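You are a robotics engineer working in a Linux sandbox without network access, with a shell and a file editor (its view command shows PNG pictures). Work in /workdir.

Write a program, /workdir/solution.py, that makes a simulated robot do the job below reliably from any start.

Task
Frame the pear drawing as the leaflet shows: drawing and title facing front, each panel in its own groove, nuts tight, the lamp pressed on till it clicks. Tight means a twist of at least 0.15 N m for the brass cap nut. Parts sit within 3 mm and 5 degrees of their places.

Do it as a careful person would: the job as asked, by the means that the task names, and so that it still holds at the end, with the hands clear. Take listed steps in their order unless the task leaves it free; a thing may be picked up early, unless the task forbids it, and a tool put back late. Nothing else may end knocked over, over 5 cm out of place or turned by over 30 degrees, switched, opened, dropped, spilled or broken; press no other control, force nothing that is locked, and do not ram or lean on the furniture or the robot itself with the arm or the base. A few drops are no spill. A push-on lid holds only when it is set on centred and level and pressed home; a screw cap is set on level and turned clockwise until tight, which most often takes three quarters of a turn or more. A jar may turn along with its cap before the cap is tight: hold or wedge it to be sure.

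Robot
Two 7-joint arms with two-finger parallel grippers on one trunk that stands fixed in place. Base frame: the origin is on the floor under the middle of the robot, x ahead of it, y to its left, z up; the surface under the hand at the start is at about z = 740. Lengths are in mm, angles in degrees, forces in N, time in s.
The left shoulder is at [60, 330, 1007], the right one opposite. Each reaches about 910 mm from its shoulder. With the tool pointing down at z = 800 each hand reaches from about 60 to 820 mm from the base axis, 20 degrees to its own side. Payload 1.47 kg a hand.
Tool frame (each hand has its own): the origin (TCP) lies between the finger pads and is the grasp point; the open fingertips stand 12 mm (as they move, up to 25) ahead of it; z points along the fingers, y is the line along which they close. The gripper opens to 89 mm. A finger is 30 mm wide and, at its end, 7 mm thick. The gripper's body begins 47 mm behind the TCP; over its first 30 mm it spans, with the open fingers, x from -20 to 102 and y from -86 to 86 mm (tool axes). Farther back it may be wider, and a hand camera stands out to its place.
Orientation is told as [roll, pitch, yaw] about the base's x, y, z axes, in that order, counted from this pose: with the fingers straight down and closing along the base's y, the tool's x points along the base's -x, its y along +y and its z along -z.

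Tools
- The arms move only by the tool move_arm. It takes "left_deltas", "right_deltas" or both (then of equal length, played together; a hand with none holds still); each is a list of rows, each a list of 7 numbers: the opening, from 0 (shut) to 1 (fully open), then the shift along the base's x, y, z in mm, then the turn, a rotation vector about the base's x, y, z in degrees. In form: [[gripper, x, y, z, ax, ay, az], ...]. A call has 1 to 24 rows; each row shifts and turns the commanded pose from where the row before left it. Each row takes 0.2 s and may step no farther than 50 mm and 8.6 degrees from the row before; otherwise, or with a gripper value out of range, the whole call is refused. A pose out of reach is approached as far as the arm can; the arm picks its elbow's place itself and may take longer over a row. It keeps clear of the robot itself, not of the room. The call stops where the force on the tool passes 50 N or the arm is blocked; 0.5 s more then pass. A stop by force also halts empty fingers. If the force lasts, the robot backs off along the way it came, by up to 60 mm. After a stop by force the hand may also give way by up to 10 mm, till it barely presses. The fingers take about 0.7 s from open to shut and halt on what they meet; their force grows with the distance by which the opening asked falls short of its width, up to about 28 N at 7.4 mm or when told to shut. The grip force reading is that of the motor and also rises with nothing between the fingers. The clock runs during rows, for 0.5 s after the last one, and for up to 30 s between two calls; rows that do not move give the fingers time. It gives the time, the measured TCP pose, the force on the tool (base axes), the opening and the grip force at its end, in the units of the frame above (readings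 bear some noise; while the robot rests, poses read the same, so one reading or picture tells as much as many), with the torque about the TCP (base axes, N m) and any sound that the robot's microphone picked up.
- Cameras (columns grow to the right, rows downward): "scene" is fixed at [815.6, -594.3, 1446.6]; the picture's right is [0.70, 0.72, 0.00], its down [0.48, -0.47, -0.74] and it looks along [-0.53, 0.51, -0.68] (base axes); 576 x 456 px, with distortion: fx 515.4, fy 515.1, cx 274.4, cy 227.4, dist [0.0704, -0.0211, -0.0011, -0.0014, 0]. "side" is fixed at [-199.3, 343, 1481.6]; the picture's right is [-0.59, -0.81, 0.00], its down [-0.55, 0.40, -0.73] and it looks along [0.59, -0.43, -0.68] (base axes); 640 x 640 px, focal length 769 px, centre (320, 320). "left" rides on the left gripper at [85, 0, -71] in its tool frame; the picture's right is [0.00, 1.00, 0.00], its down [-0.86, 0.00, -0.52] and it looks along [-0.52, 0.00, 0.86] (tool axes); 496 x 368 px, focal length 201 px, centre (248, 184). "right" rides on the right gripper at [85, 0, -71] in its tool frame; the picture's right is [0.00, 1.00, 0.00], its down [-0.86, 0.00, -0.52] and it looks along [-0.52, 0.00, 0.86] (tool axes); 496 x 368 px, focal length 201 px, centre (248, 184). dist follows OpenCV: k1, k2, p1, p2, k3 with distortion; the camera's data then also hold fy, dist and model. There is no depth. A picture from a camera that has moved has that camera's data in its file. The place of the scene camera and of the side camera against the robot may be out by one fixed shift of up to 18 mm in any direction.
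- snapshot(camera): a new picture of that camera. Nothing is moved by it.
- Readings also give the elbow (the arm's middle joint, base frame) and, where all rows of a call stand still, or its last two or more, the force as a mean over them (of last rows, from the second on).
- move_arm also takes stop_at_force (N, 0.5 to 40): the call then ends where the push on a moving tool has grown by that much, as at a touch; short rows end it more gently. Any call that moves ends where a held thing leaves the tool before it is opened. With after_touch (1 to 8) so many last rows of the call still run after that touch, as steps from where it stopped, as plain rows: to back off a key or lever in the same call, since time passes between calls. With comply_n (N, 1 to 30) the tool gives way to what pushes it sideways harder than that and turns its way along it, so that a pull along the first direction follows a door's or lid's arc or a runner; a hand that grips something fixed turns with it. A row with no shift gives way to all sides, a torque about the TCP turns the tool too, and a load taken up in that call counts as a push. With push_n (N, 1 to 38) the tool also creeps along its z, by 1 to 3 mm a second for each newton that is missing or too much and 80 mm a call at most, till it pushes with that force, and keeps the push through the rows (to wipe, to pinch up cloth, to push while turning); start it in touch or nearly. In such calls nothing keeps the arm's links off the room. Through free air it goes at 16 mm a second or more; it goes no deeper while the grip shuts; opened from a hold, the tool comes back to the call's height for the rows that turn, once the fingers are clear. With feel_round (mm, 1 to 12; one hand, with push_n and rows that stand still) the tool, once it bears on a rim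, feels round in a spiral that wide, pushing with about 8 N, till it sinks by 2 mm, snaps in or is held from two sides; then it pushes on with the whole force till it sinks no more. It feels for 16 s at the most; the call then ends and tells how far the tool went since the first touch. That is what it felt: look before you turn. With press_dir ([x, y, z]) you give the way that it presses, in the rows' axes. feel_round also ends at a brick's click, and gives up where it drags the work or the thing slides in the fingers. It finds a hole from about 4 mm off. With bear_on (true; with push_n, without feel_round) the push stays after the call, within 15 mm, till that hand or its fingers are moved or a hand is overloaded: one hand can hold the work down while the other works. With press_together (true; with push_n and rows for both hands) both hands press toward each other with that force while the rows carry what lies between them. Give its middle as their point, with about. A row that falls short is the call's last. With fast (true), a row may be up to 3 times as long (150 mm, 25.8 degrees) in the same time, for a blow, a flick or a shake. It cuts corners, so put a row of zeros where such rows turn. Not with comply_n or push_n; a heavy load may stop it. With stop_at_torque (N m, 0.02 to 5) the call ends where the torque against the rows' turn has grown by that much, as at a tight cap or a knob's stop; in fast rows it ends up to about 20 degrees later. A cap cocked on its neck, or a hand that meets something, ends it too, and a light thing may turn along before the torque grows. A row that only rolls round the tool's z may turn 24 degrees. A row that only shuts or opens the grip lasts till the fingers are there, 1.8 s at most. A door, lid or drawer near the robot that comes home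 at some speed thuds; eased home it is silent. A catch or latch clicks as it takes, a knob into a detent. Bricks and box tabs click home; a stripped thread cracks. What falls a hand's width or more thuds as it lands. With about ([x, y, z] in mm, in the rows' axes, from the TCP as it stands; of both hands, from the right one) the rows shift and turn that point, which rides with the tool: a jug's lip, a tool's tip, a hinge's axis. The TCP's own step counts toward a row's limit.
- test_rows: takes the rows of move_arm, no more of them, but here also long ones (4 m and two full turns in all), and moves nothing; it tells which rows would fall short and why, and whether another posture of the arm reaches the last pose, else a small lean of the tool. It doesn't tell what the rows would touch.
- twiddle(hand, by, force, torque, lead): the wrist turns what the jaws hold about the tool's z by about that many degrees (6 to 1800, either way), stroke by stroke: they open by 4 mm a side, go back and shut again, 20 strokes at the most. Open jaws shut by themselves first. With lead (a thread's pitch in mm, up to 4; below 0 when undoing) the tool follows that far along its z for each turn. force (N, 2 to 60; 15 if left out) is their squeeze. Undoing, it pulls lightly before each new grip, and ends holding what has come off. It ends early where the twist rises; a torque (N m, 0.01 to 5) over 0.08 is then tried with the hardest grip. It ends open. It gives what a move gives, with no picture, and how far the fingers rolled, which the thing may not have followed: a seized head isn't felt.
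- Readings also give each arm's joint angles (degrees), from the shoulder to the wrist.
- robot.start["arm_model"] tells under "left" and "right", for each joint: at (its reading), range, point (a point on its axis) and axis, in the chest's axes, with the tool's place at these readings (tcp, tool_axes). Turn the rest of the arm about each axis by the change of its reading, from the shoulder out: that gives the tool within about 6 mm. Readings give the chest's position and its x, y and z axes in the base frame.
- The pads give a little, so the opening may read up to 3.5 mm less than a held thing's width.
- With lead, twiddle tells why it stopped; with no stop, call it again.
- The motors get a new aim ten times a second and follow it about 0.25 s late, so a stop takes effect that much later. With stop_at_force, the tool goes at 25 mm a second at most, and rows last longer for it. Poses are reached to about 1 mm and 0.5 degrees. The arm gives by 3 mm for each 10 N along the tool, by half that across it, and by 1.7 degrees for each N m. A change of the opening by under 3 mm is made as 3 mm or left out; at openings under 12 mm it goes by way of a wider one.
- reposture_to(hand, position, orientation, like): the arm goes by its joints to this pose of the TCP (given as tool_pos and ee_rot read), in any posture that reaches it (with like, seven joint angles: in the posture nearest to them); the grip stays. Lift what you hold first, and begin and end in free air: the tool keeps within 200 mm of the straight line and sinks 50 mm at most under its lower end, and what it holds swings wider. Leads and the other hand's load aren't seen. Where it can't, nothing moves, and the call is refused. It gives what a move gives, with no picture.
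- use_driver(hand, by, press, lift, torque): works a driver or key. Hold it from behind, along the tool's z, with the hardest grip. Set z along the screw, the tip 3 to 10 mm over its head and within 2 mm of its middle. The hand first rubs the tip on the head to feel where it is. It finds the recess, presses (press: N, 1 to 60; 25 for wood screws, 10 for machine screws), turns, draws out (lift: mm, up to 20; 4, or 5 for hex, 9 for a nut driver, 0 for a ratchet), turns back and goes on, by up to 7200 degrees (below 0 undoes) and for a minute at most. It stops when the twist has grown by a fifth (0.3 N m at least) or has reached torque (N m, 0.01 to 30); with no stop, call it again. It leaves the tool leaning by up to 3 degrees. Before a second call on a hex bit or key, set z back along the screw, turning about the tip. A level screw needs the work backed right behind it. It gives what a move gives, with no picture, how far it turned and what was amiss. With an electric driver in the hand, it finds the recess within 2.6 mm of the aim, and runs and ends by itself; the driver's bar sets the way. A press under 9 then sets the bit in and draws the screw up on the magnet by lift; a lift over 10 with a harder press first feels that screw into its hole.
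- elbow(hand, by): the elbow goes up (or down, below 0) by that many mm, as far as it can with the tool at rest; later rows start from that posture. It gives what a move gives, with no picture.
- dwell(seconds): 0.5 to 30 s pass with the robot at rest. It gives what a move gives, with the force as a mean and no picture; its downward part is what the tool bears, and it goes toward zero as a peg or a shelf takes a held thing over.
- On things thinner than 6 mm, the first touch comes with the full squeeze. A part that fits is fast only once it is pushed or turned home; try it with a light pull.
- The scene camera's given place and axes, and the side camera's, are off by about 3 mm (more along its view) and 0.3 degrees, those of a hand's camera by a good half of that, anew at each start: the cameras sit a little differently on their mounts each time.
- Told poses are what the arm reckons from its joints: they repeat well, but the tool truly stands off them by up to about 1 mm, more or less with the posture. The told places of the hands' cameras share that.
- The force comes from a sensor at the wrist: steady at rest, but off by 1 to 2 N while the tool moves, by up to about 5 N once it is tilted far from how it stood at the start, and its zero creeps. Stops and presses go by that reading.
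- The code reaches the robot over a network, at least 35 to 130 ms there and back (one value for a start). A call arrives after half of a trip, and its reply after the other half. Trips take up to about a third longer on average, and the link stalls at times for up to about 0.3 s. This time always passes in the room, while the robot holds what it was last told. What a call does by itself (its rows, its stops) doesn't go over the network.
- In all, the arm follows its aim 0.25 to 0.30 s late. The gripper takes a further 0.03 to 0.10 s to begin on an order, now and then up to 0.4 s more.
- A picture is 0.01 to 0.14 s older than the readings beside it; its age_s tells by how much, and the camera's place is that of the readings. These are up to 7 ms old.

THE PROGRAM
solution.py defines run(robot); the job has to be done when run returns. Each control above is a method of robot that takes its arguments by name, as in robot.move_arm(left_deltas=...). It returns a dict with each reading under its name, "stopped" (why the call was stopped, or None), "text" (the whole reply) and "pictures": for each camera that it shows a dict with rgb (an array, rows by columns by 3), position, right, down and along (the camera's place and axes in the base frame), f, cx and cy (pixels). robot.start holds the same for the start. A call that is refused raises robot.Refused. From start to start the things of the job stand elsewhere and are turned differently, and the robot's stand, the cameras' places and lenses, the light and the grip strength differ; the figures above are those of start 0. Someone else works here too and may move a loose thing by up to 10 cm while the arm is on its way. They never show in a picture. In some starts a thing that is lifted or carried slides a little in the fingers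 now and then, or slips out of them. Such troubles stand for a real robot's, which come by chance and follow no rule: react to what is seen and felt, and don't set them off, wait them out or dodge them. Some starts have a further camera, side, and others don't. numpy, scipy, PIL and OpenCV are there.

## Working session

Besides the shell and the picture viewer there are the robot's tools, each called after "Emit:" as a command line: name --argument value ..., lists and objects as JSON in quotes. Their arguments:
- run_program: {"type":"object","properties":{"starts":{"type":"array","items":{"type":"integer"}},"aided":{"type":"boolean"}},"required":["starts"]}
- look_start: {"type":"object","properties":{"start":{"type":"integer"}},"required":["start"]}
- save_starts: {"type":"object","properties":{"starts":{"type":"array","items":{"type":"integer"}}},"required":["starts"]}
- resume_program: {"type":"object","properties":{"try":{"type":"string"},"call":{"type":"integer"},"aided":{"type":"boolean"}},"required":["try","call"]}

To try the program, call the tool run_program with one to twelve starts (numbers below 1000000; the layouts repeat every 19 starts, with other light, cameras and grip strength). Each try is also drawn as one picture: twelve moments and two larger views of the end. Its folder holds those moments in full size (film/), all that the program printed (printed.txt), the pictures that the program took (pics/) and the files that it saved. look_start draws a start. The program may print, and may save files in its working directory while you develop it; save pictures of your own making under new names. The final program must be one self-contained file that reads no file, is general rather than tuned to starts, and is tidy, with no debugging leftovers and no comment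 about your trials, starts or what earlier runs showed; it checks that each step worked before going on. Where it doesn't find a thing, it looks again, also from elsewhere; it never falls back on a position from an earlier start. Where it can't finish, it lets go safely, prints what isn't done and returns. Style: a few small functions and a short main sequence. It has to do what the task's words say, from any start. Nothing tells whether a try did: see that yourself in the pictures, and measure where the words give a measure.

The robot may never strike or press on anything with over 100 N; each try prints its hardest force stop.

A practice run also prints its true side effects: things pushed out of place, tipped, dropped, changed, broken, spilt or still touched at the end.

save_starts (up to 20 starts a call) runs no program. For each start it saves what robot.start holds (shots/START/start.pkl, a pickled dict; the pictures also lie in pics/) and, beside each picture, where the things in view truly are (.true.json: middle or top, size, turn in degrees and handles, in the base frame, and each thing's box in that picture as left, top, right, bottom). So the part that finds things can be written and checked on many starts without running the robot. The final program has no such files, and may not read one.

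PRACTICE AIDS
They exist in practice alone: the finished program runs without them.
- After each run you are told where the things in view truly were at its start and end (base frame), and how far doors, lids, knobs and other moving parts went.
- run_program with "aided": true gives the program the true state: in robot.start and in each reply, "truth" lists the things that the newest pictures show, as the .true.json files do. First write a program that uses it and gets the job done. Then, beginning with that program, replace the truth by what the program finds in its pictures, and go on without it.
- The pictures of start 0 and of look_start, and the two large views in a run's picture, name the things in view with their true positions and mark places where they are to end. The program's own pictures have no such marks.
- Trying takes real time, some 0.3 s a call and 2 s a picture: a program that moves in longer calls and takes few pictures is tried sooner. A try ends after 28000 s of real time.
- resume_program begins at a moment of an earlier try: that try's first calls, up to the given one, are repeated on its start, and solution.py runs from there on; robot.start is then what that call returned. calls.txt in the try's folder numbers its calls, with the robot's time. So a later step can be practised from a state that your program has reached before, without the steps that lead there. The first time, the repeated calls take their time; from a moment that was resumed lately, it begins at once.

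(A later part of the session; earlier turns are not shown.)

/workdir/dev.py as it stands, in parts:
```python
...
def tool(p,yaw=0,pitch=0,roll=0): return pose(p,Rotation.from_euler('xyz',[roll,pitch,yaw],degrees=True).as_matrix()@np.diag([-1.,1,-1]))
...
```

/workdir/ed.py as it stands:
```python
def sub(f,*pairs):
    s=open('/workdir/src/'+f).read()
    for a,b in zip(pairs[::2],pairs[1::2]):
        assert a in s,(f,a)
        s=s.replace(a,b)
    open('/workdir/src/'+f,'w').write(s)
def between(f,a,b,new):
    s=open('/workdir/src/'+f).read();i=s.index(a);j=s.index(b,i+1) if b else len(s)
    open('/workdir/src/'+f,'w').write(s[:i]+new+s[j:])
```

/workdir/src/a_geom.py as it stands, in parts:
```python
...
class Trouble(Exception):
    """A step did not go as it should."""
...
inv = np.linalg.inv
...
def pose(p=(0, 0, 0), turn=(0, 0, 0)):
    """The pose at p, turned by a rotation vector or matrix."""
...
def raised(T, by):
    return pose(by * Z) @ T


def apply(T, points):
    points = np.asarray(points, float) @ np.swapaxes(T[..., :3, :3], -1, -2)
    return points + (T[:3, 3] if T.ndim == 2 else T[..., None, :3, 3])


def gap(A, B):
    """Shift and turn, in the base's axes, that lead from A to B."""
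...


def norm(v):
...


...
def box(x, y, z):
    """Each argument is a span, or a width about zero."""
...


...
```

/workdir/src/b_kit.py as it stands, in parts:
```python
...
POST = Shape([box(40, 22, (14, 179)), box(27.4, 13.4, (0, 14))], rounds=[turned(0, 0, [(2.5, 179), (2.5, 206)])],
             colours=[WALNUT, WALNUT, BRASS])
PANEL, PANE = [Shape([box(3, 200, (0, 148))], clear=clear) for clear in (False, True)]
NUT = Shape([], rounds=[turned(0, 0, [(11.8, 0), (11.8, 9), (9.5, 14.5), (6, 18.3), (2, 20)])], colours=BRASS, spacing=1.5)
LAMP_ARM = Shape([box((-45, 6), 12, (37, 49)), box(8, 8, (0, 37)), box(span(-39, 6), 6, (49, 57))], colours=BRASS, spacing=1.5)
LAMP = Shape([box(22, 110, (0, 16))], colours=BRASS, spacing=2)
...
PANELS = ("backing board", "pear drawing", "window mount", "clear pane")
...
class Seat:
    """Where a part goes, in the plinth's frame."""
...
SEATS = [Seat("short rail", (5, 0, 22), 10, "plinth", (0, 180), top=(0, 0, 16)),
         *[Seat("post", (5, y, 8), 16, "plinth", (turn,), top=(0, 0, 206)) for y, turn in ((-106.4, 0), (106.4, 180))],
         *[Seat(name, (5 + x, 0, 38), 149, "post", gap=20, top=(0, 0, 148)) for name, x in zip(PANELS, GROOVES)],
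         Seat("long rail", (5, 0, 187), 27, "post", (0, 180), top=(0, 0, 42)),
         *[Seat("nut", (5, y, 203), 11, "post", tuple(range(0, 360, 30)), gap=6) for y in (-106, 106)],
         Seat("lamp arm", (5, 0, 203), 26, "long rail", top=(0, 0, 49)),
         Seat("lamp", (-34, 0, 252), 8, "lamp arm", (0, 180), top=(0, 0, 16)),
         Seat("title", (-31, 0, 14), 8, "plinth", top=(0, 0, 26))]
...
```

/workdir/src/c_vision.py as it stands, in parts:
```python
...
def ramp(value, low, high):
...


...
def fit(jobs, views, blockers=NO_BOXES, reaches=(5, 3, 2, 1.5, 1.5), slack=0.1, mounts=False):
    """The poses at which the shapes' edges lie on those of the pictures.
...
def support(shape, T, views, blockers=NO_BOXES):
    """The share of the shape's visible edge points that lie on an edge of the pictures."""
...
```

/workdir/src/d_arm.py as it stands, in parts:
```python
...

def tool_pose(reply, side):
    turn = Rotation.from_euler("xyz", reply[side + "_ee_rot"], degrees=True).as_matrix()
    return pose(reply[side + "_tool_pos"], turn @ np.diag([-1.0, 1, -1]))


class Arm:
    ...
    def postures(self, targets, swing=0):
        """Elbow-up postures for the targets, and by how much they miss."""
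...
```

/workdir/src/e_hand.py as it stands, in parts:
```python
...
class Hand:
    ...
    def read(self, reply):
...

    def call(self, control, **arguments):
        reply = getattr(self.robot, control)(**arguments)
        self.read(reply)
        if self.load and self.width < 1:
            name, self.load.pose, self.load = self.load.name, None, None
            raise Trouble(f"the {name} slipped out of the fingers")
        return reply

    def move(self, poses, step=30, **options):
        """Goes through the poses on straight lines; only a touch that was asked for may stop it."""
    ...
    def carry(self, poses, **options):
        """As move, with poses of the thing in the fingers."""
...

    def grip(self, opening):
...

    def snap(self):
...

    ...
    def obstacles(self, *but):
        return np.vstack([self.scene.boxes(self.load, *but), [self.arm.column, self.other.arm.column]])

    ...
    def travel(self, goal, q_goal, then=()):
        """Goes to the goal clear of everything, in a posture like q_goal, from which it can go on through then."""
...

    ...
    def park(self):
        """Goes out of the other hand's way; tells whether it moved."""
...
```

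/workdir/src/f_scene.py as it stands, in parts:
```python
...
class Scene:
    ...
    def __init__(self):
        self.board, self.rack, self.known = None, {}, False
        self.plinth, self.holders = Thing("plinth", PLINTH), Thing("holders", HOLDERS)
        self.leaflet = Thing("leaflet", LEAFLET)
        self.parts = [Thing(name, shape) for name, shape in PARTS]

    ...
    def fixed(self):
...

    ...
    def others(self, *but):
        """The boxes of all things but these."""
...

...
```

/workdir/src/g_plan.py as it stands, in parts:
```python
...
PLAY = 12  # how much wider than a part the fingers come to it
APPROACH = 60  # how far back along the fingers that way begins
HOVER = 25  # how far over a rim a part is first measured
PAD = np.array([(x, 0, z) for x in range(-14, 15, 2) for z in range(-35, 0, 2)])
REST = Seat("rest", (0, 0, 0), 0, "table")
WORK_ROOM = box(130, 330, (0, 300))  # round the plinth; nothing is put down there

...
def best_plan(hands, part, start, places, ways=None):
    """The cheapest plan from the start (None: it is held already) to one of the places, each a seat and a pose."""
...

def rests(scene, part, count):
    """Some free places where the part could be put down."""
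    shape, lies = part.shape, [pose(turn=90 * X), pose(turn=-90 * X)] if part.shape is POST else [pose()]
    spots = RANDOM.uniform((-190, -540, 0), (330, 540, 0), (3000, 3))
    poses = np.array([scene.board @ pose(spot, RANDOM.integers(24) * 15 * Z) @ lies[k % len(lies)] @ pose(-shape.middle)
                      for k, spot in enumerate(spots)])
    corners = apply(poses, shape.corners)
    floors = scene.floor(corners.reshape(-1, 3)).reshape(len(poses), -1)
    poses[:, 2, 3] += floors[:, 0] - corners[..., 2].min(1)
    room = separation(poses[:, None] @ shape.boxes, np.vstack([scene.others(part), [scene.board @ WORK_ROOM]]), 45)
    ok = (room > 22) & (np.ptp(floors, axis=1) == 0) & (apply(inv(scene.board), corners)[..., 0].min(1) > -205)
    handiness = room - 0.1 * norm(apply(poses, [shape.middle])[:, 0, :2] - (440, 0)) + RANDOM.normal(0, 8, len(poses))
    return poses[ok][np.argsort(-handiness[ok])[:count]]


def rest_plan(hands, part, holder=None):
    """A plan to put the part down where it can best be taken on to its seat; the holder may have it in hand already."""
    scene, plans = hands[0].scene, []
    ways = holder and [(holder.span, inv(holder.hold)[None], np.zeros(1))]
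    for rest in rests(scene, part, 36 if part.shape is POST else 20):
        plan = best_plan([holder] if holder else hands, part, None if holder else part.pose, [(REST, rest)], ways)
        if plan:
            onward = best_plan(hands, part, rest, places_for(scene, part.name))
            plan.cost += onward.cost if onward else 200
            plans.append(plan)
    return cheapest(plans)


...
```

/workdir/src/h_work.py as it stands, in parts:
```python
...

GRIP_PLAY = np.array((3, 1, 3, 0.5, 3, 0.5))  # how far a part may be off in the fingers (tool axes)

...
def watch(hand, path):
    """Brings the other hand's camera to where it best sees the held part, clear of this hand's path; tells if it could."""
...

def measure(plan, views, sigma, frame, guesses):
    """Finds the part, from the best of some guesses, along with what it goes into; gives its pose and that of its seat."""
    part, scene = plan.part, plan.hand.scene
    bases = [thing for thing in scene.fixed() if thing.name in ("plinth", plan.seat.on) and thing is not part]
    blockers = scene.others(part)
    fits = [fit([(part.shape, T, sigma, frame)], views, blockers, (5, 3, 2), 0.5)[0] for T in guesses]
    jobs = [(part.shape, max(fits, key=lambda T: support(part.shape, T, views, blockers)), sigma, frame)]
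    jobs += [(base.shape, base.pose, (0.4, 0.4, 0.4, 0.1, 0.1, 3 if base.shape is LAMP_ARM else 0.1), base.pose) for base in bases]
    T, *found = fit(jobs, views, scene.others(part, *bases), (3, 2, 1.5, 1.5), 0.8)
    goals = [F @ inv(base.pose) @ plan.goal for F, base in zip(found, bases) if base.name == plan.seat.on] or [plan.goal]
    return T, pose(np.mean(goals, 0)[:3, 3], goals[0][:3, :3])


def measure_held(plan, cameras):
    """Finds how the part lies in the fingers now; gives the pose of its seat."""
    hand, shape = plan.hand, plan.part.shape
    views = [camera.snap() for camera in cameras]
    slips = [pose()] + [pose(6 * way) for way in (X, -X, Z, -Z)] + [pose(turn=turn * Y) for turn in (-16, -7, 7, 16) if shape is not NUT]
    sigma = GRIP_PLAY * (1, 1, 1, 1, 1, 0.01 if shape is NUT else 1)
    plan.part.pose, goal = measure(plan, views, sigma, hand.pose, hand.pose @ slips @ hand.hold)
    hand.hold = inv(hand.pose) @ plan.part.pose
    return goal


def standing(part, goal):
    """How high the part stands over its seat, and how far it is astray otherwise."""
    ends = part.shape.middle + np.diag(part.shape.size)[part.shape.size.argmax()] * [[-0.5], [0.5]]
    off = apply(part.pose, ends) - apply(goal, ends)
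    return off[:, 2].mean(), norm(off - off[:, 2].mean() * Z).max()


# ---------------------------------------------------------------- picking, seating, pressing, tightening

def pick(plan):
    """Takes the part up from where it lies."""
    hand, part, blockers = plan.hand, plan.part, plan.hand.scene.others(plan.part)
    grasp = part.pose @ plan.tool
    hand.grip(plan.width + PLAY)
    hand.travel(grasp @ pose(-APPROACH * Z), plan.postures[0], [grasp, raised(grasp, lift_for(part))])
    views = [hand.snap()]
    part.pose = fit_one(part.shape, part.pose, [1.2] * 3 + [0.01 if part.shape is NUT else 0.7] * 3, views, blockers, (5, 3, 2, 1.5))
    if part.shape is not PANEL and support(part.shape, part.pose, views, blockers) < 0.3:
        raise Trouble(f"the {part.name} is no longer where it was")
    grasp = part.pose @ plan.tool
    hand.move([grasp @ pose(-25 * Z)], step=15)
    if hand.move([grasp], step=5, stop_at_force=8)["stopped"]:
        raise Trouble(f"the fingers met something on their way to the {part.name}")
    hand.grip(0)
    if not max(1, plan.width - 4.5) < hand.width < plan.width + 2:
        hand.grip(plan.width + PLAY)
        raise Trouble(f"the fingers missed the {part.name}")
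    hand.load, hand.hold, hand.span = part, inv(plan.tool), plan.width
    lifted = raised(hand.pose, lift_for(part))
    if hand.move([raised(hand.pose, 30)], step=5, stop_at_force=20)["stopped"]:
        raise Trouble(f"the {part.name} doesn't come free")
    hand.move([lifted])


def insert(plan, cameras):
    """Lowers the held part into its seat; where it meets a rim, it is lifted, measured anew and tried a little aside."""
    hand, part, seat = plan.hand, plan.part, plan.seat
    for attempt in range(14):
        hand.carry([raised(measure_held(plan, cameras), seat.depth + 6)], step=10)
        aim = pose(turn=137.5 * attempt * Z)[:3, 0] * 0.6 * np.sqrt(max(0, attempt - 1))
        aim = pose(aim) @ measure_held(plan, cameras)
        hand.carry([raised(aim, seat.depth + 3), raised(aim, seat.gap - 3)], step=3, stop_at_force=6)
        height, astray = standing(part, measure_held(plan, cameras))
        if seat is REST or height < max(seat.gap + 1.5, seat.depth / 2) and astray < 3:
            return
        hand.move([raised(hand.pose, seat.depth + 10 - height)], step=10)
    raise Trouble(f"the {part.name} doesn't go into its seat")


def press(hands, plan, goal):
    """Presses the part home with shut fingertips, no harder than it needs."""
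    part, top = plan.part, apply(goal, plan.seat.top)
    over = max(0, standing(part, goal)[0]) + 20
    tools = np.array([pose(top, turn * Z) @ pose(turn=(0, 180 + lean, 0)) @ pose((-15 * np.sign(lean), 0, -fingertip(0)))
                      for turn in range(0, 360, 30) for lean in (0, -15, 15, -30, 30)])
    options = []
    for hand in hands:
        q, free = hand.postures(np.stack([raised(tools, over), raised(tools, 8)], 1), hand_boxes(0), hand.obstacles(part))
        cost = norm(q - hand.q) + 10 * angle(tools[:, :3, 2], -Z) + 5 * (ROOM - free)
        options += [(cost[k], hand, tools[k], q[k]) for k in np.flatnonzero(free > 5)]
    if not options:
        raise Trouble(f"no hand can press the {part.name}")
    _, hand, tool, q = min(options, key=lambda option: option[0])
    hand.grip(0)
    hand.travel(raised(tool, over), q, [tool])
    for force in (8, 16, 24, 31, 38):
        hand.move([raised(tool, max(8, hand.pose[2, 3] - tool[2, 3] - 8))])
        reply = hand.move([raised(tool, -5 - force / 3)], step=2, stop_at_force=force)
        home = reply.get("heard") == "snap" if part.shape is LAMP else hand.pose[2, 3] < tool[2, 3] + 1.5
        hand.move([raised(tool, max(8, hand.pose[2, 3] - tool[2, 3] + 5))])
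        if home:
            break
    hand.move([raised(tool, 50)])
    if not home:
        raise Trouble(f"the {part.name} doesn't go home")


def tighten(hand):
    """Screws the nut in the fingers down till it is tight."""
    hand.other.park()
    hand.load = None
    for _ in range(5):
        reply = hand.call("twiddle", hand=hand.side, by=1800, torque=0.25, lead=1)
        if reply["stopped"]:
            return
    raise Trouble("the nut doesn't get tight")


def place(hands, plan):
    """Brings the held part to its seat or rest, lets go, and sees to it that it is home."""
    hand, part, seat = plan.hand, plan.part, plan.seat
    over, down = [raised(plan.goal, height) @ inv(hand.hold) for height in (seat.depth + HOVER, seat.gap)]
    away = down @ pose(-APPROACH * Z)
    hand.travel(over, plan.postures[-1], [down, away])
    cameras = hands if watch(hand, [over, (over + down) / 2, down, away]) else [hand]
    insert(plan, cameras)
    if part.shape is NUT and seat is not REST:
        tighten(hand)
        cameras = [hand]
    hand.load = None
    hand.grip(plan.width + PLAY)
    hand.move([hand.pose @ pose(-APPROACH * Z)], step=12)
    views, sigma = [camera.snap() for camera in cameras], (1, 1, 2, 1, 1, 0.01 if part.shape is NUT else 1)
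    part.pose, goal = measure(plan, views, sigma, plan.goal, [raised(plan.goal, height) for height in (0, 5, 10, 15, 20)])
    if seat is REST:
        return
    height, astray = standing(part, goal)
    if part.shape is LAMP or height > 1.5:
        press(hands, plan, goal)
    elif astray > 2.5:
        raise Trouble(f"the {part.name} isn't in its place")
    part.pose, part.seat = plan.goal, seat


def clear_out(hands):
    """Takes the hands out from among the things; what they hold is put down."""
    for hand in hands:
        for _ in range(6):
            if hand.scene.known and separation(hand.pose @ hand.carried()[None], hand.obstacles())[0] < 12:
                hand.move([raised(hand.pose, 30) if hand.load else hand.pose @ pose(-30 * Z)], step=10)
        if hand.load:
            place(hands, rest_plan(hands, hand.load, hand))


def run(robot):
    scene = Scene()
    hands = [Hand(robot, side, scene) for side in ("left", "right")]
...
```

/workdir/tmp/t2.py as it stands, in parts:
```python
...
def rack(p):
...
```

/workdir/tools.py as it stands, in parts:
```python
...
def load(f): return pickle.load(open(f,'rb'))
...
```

View /workdir/tmp/m1.png

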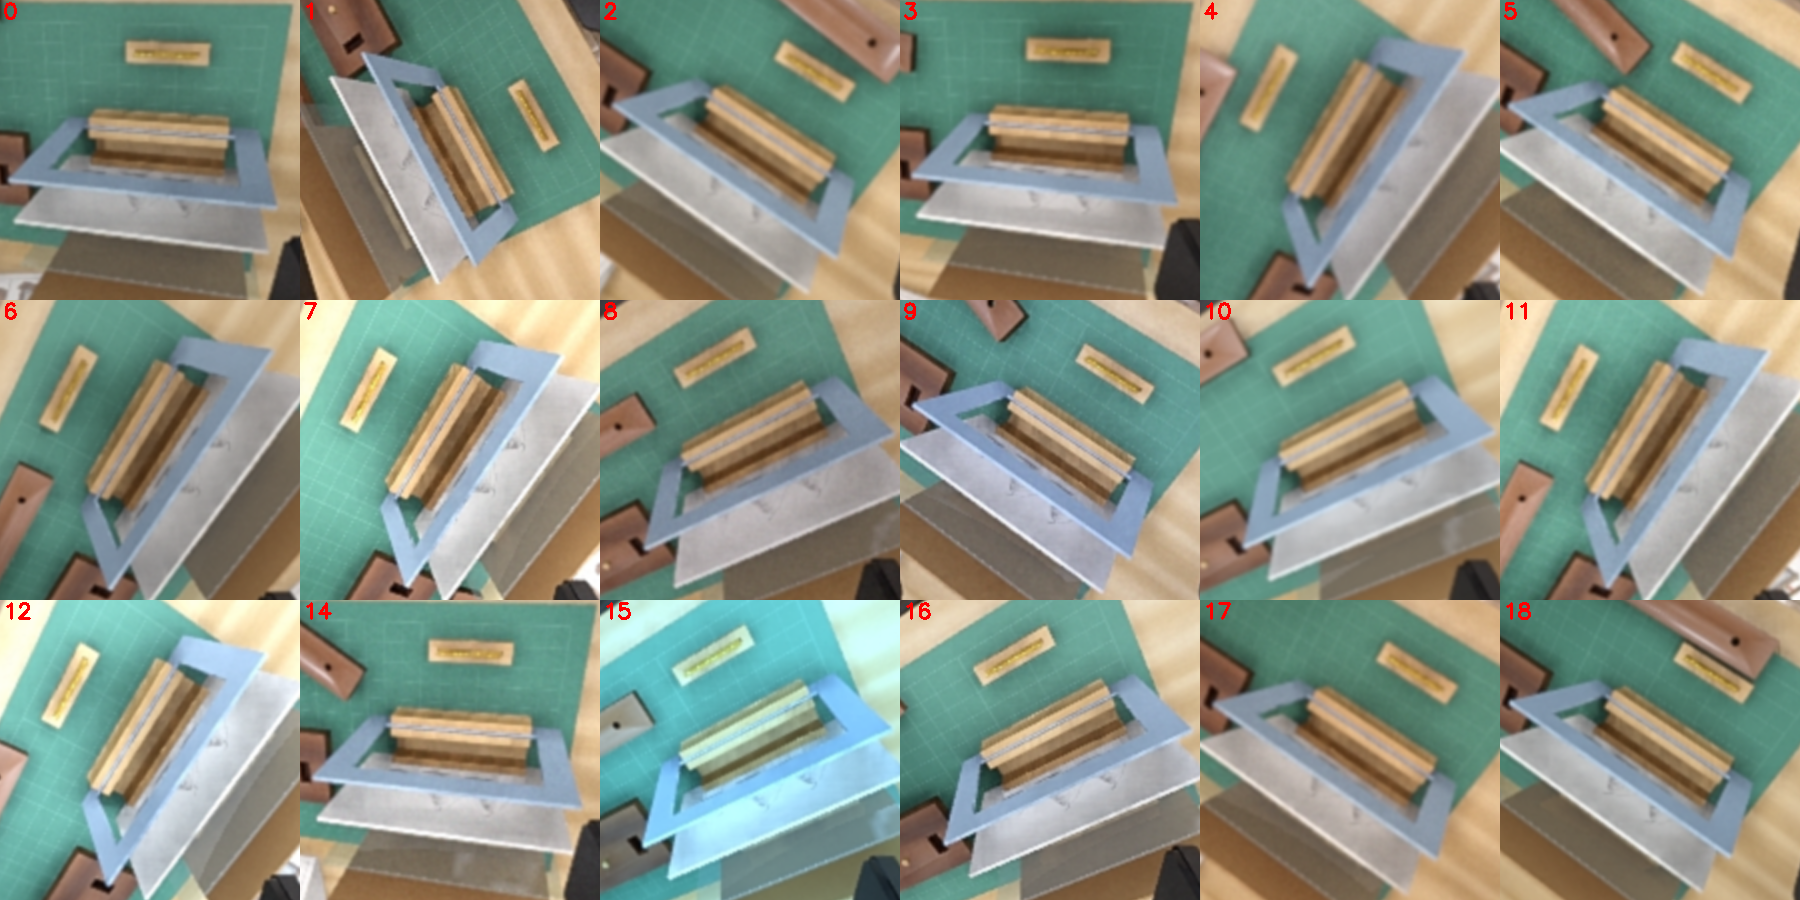

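```bash
cd /workdir && cat > tmp/e1.py <<'E'
exec(open('/workdir/ed.py').read())
sub('h_work.py','GRIP_PLAY = np.array((3, 1, 3, 0.5, 3, 0.5))','GRIP_PLAY = np.array((3, 0.7, 3, 0.25, 3, 0.25))')
between('h_work.py','def measure(plan','def standing','''def measure(plan, views, sigma, frame, guesses):
    """Finds the part, and what it goes into, from some guesses of which the first is likeliest; gives its pose and its seat's."""
    part, shape, scene = plan.part, plan.part.shape, plan.hand.scene
    bases = [thing for thing in scene.fixed() if thing.name in ("plinth", plan.seat.on) and thing is not part]
    blockers = scene.others(part)

    def merit(T):
        moved = norm(apply(T, shape.corners) - apply(guesses[0], shape.corners)).mean()
        return support(shape, T, views, blockers) - (0.15 if shape.clear else 0.04) * ramp(moved, 1, 4)

    fits = [fit([(shape, T, np.where(sigma > 1, sigma, 0.01), frame)], views, blockers, (5, 3, 2), 0.5)[0] for T in guesses]
    jobs = [(shape, max([guesses[0], *fits], key=merit), np.minimum(sigma, 1.5), frame)]
    jobs += [(base.shape, base.pose, (0.4, 0.4, 0.4, 0.1, 0.1, 3 if base.shape is LAMP_ARM else 0.1), base.pose) for base in bases]
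    T, *found = fit(jobs, views, scene.others(part, *bases), (3, 2, 1.5, 1.5), 0.8)
    goals = [F @ inv(base.pose) @ plan.goal for F, base in zip(found, bases) if base.name == plan.seat.on] or [plan.goal]
    return T, pose(np.mean(goals, 0)[:3, 3], goals[0][:3, :3])


def measure_held(plan, cameras):
    """Finds how the part lies in the fingers now, where it can only have slid along the pads; gives the pose of its seat."""
    hand, pivots = plan.hand, plan.part.shape is not NUT
    views = [camera.snap() for camera in cameras]
    shift, turn = gap(pose(), hand.hold @ plan.tool)
    slips = [pose(shift * (X + Z), turn * Y), pose()] + [pose(by * way) for by in (-10, -5, 5, 10) for way in (X, Z)]
    slips += [pose(turn=by * Y) for by in (-16, -8, -3, 3, 8, 16) if pivots]
    sigma = GRIP_PLAY * (1, 1, 1, 1, 1 if pivots else 0.1, 1 if pivots else 0.01)
    plan.part.pose, goal = measure(plan, views, sigma, hand.pose, hand.pose @ slips @ inv(plan.tool))
    hand.hold = inv(hand.pose) @ plan.part.pose
    return goal


def measure_free(plan, cameras):
    """Finds the part after the fingers have let it go; gives the pose of its seat."""
    views, sigma = [camera.snap() for camera in cameras], np.array((1, 1, 2, 1, 1, 0.01 if plan.part.shape is NUT else 1))
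    plan.part.pose, goal = measure(plan, views, sigma, plan.goal, [raised(plan.goal, height) for height in (0, 3, 6, 10, 15, 20)])
    return goal


''')
sub('h_work.py','part.shape is not PANEL and','part.name not in PANELS and')
between('h_work.py','def insert(plan','def press','''def insert(plan, cameras):
    """Lowers the held part into its seat; where it meets a rim, it is lifted, measured anew and tried a little aside."""
    hand, part, seat = plan.hand, plan.part, plan.seat
    heights = [height for height in seat.depth + np.arange(3, -5, -1.3) if height > seat.gap - 3] + [seat.gap - 3]
    for attempt in range(12):
        hand.carry([raised(measure_held(plan, cameras), seat.depth + 6)], step=5, stop_at_force=8)
        aim = pose(turn=137.5 * attempt * Z)[:3, 0] * 0.55 * np.sqrt(max(0, attempt - 1))
        aim = pose(aim) @ measure_held(plan, cameras)
        hand.carry([raised(aim, height) for height in heights], step=4, stop_at_force=10)
        height, astray = standing(part, measure_held(plan, cameras))
        if seat is REST or height < (seat.gap + seat.depth) / 2 and astray < 3.5:
            return
        hand.move([raised(hand.pose, seat.depth + 10 - height)], step=10)
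    raise Trouble(f"the {part.name} doesn't go into its seat")


''')
between('h_work.py','def tighten','def clear_out','''def tighten(hand):
    """Screws the nut in the fingers down till it is tight."""
    hand.other.park()
    hand.load = None
    for _ in range(5):
        reply = hand.call("twiddle", hand=hand.side, by=1800, torque=0.25, lead=1)
        if reply["stopped"] or reply["fingers rolled"] < 200:
            return
    raise Trouble("the nut doesn't get tight")


def place(hands, plan):
    """Brings the held part to its seat or rest, lets go, and sees to it that it is home."""
    hand, part, seat = plan.hand, plan.part, plan.seat
    over, down = [raised(plan.goal, height) @ inv(hand.hold) for height in (seat.depth + HOVER, seat.gap)]
    away = down @ pose(-APPROACH * Z)
    hand.travel(over, plan.postures[-1], [down, away])
    cameras = hands if watch(hand, [over, (over + down) / 2, down, away]) else [hand]
    hand.scene.clicked = False
    insert(plan, cameras)
    if part.shape is NUT and seat in SEATS:
        tighten(hand)
        cameras = [hand]
    hand.load = None
    hand.grip(plan.width + PLAY)
    hand.move([hand.pose @ pose(-APPROACH * Z)], step=12)
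    goal = measure_free(plan, cameras)
    if seat not in SEATS:
        return
    height, astray = standing(part, goal)
    if not hand.scene.clicked if part.shape is LAMP else height > 1.5:
        press(hands, plan, goal)
    elif astray > 2.5:
        raise Trouble(f"the {part.name} isn't in its place")
    part.pose, part.seat = plan.goal, seat


''')
sub('h_work.py','''        reply = hand.move([raised(tool, -5 - force / 3)], step=2, stop_at_force=force)
        home = reply.get("heard") == "snap" if part.shape is LAMP else hand.pose[2, 3] < tool[2, 3] + 1.5
''','''        hand.move([raised(tool, -5 - force / 3)], step=2, stop_at_force=force)
        home = hand.scene.clicked if part.shape is LAMP else hand.pose[2, 3] < tool[2, 3] + 1.5
''','''        if hand.load:
            place(hands, rest_plan(hands, hand.load, hand))
''','''        if hand.load:
            plan = rest_plan(hands, hand.load, hand)
            if not plan:
                raise Trouble(f"there is no place to put the {hand.load.name} down")
            place(hands, plan)
''')
sub('e_hand.py','''        self.read(reply)
        if self.load and self.width < 1:''','''        self.read(reply)
        self.scene.clicked |= "snap" in str(reply.get("heard"))
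        if self.load and self.width < 1:''','[self.arm.column, self.other.arm.column]','[self.arm.column, self.other.arm.column, MAST]')
sub('d_arm.py','''def tool_pose(''','''MAST = box((-160, 0), 150, (0, 2000))  # the robot's own, between the arms


def tool_pose(''')
sub('f_scene.py','''        self.board, self.rack, self.known = None, {}, False
''','''        self.board, self.rack, self.known, self.clicked = None, {}, False, False
''')
sub('g_plan.py','''REST = Seat("rest", (0, 0, 0), 0, "table")
''','''REST, RACK = Seat("rest", (0, 0, 0), 0, "table"), Seat("rack", (0, 0, 0), 26, "table", gap=8)
''','''    for rest in rests(scene, part, 36 if part.shape is POST else 20):
        plan = best_plan([holder] if holder else hands, part, None if holder else part.pose, [(REST, rest)], ways)
''','''    places = [(RACK, scene.rack[part.name])] if part.name in PANELS else [(REST, rest) for rest in rests(scene, part)]
    for seat, rest in places:
        plan = best_plan([holder] if holder else hands, part, None if holder else part.pose, [(seat, rest)], ways)
''','def rests(scene, part, count):','def rests(scene, part):','[:count]]','[:36 if shape is POST else 20]]')
sub('b_kit.py','''(-34, 0, 252), 8, "lamp arm", (0, 180), top''','''(-34, 0, 252), 8, "lamp arm", (0, 180), gap=5, top''')
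E
python tmp/e1.py && python build.py tmp/logged.py && python -c "import solution" && echo ok; grep -n "rack_order\|rack" src/*.py | head -20
```

```text
ok
src/d_arm.py:90:    def track(self, paths, q):
src/e_hand.py:73:        q = self.arm.track(np.array([path]), self.q)[0][0]
src/e_hand.py:92:                q, miss = self.arm.track(paths[k], self.arm.postures(paths[k, 0], swing)[0])
src/e_hand.py:124:        onward = self.arm.track(np.array([[goal, *then]]), q_goal)[0][0]
src/e_hand.py:137:        q, miss = self.arm.track(np.array([[*path, *then]]), route[0])
src/f_scene.py:40:def rack_order(views, slots, names):
src/f_scene.py:56:        self.board, self.rack, self.known, self.clicked = None, {}, False, False
src/f_scene.py:113:        """Finds the panels in the rack."""
src/f_scene.py:117:            self.rack = dict(zip(rack_order(views, slots, PANELS), slots))
src/f_scene.py:118:        jobs = [(part.shape, self.rack[name], (1, 2, 0.3, 0.1, 2, 0.5), self.rack[name]) for name, part in wanted.items()]
src/g_plan.py:9:REST, RACK = Seat("rest", (0, 0, 0), 0, "table"), Seat("rack", (0, 0, 0), 26, "table", gap=8)
src/g_plan.py:146:    places = [(RACK, scene.rack[part.name])] if part.name in PANELS else [(REST, rest) for rest in rests(scene, part)]
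```

Emit:
run_program --starts '[25,22,20]'

```text
start 25: the program ran to its end; ended at 616 s after 480 calls; force stops 0; side effects: frame left nut is still touched; picture: runs/025_start25/film.png
truly, at the start (base frame, mm): short bottom rail middle [370.0, 115.0, 754.0], turned -90.0 degrees; grooved post middle [609.0, -210.0, 849.0], turned -11.0 degrees; grooved post middle [325.0, -337.0, 757.0], turned -83.0 degrees; clear pane middle [523.0, 290.0, 824.0], turned -90.0 degrees; window mount middle [437.0, 290.0, 824.0], turned -90.0 degrees; pear drawing middle [478.0, 290.0, 824.0], turned -90.0 degrees; backing board middle [568.0, 290.0, 824.0], turned -90.0 degrees; long top rail middle [348.0, -168.0, 767.0], turned 102.0 degrees; lamp arm middle [555.0, -350.0, 778.0], turned -90.0 degrees; title plate middle [360.0, 295.0, 763.0], turned -90.0 degrees; brass cap nut middle [460.0, -207.0, 756.0], turned -80.0 degrees; brass cap nut middle [470.0, -255.0, 756.0], turned -90.0 degrees; picture lamp middle [420.0, -330.0, 754.0], turned -90.0 degrees; frame plinth middle [500.0, 5.0, 762.0], turned -90.0 degrees; green parts board middle [465.0, 5.0, 758.0], turned -90.0 degrees; framing leaflet middle [803.0, 4.0, 873.0], turned -105.0 degrees
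truly, at the end (base frame, mm): short bottom rail middle [504.0, 6.0, 776.0], turned -90.0 degrees; grooved post middle [507.0, 228.0, 788.0], turned -90.0 degrees; grooved post middle [505.0, -101.0, 857.0], turned 89.0 degrees; clear pane middle [412.0, 14.0, 769.0], turned 161.0 degrees; window mount middle [480.0, 35.0, 794.0], turned -116.0 degrees; pear drawing middle [491.0, 47.0, 803.0], turned -121.0 degrees; backing board middle [538.0, 31.0, 798.0], turned -136.0 degrees; long top rail middle [384.0, 0.0, 786.0], turned 62.0 degrees; lamp arm middle [555.0, -350.0, 778.0], turned -90.0 degrees; title plate middle [360.0, 295.0, 763.0], turned -90.0 degrees; brass cap nut middle [309.0, -439.0, 1140.0], turned -18.0 degrees; brass cap nut middle [470.0, -255.0, 756.0], turned -90.0 degrees; picture lamp middle [420.0, -330.0, 754.0], turned -90.0 degrees
Trouble: the nut doesn't go into its seat
Trouble: there is no place to put the nut down
Trouble: there is no place to put the nut down
Trouble: there is no place to put the nut down
Trouble: there is no place to put the nut down
Trouble: there is no place to put the nut down
Not done: nut, nut, lamp arm, lamp, title

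start 22: the program ran to its end; ended at 853 s after 529 calls; force stops 1, the hardest at 52 N; side effects: none; picture: runs/025_start22/film.png
truly, at the start (base frame, mm): short bottom rail middle [304.0, 138.0, 754.0], turned 80.0 degrees; grooved post middle [576.0, 40.0, 756.0], turned -180.0 degrees; grooved post middle [415.0, -94.0, 778.0], turned -91.0 degrees; clear pane middle [473.0, 390.0, 824.0], turned -90.0 degrees; window mount middle [387.0, 390.0, 824.0], turned -90.0 degrees; pear drawing middle [428.0, 390.0, 824.0], turned -90.0 degrees; backing board middle [518.0, 390.0, 824.0], turned -90.0 degrees; long top rail middle [307.0, -120.0, 767.0], turned -90.0 degrees; lamp arm middle [505.0, -250.0, 778.0], turned -90.0 degrees; title plate middle [310.0, 395.0, 763.0], turned -90.0 degrees; picture lamp middle [370.0, -230.0, 754.0], turned -90.0 degrees; frame plinth middle [450.0, 105.0, 762.0], turned -90.0 degrees; green parts board middle [415.0, 105.0, 758.0], turned -90.0 degrees; framing leaflet middle [738.0, 69.0, 873.0], turned -105.0 degrees
truly, at the end (base frame, mm): short bottom rail middle [452.0, 104.0, 776.0], turned 91.0 degrees; grooved post middle [455.0, -27.0, 862.0], turned 91.0 degrees; grooved post middle [450.0, 215.0, 857.0], turned -89.0 degrees; clear pane middle [444.0, 117.0, 884.0], turned 0.0 degrees; window mount middle [451.0, 106.0, 858.0], turned -87.0 degrees; pear drawing middle [456.0, 107.0, 858.0], turned -89.0 degrees; backing board middle [464.0, 106.0, 858.0], turned -89.0 degrees; long top rail middle [307.0, -120.0, 767.0], turned -90.0 degrees; lamp arm middle [505.0, -250.0, 778.0], turned -90.0 degrees; title plate middle [310.0, 395.0, 763.0], turned -90.0 degrees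; brass cap nut middle [425.0, -114.0, 756.0], turned 66.0 degrees; brass cap nut middle [420.0, -155.0, 756.0], turned -90.0 degrees; picture lamp middle [370.0, -230.0, 754.0], turned -90.0 degrees
Trouble: the fingers missed the short rail
Trouble: the window mount doesn't go into its seat
Trouble: the left hand didn't get through: stopped in row 3 (left hand): the force on the tool passed its limit at 52 N (the readings are from after the stop); the commanded pose is now the measured one
Trouble: the fingers missed the clear pane
Trouble: the fingers missed the clear pane
Trouble: the fingers missed the clear pane
Not done: clear pane, long rail, nut, nut, lamp arm, lamp, title

start 20: the program ran to its end; ended at 1132 s after 639 calls; force stops 0; side effects: none; picture: runs/025_start20/film.png
truly, at the start (base frame, mm): short bottom rail middle [622.0, 78.0, 753.0], turned 88.0 degrees; grooved post middle [637.0, -34.0, 764.0], turned -34.0 degrees; grooved post middle [375.0, -366.0, 757.0], turned 121.0 degrees; clear pane middle [523.0, 290.0, 824.0], turned -90.0 degrees; window mount middle [437.0, 290.0, 824.0], turned -90.0 degrees; pear drawing middle [478.0, 290.0, 824.0], turned -90.0 degrees; backing board middle [568.0, 290.0, 824.0], turned -90.0 degrees; long top rail middle [370.0, -140.0, 767.0], turned -90.0 degrees; lamp arm middle [555.0, -350.0, 778.0], turned -90.0 degrees; title plate middle [360.0, 295.0, 763.0], turned -90.0 degrees; brass cap nut middle [454.0, -184.0, 756.0], turned -109.0 degrees; brass cap nut middle [470.0, -255.0, 756.0], turned -90.0 degrees; picture lamp middle [420.0, -330.0, 754.0], turned -90.0 degrees; frame plinth middle [500.0, 5.0, 762.0], turned -90.0 degrees; green parts board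 middle [465.0, 5.0, 758.0], turned -90.0 degrees
truly, at the end (base frame, mm): short bottom rail middle [505.0, 5.0, 776.0], turned 90.0 degrees; grooved post middle [505.0, 111.0, 857.0], turned -90.0 degrees; grooved post middle [505.0, -101.0, 857.0], turned 89.0 degrees; clear pane middle [494.0, 6.0, 858.0], turned -90.0 degrees; window mount middle [502.0, 6.0, 858.0], turned -90.0 degrees; pear drawing middle [509.0, 6.0, 858.0], turned -90.0 degrees; backing board middle [517.0, 6.0, 858.0], turned -90.0 degrees; long top rail middle [504.0, 5.0, 954.0], turned -90.0 degrees; lamp arm middle [555.0, -350.0, 778.0], turned -90.0 degrees; title plate middle [360.0, 295.0, 763.0], turned -90.0 degrees; brass cap nut middle [505.0, -101.0, 959.0], turned -114.0 degrees; brass cap nut middle [437.0, -136.0, 756.0], turned -72.0 degrees; picture lamp middle [420.0, -330.0, 754.0], turned -90.0 degrees
Trouble: the fingers met something on their way to the short rail
Trouble: no hand can press the nut
Trouble: the nut doesn't go into its seat
Trouble: no hand can press the nut
Trouble: no hand can take the nut
Trouble: the nut is no longer where it was
Not done: nut, nut, lamp arm, lamp, title
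```

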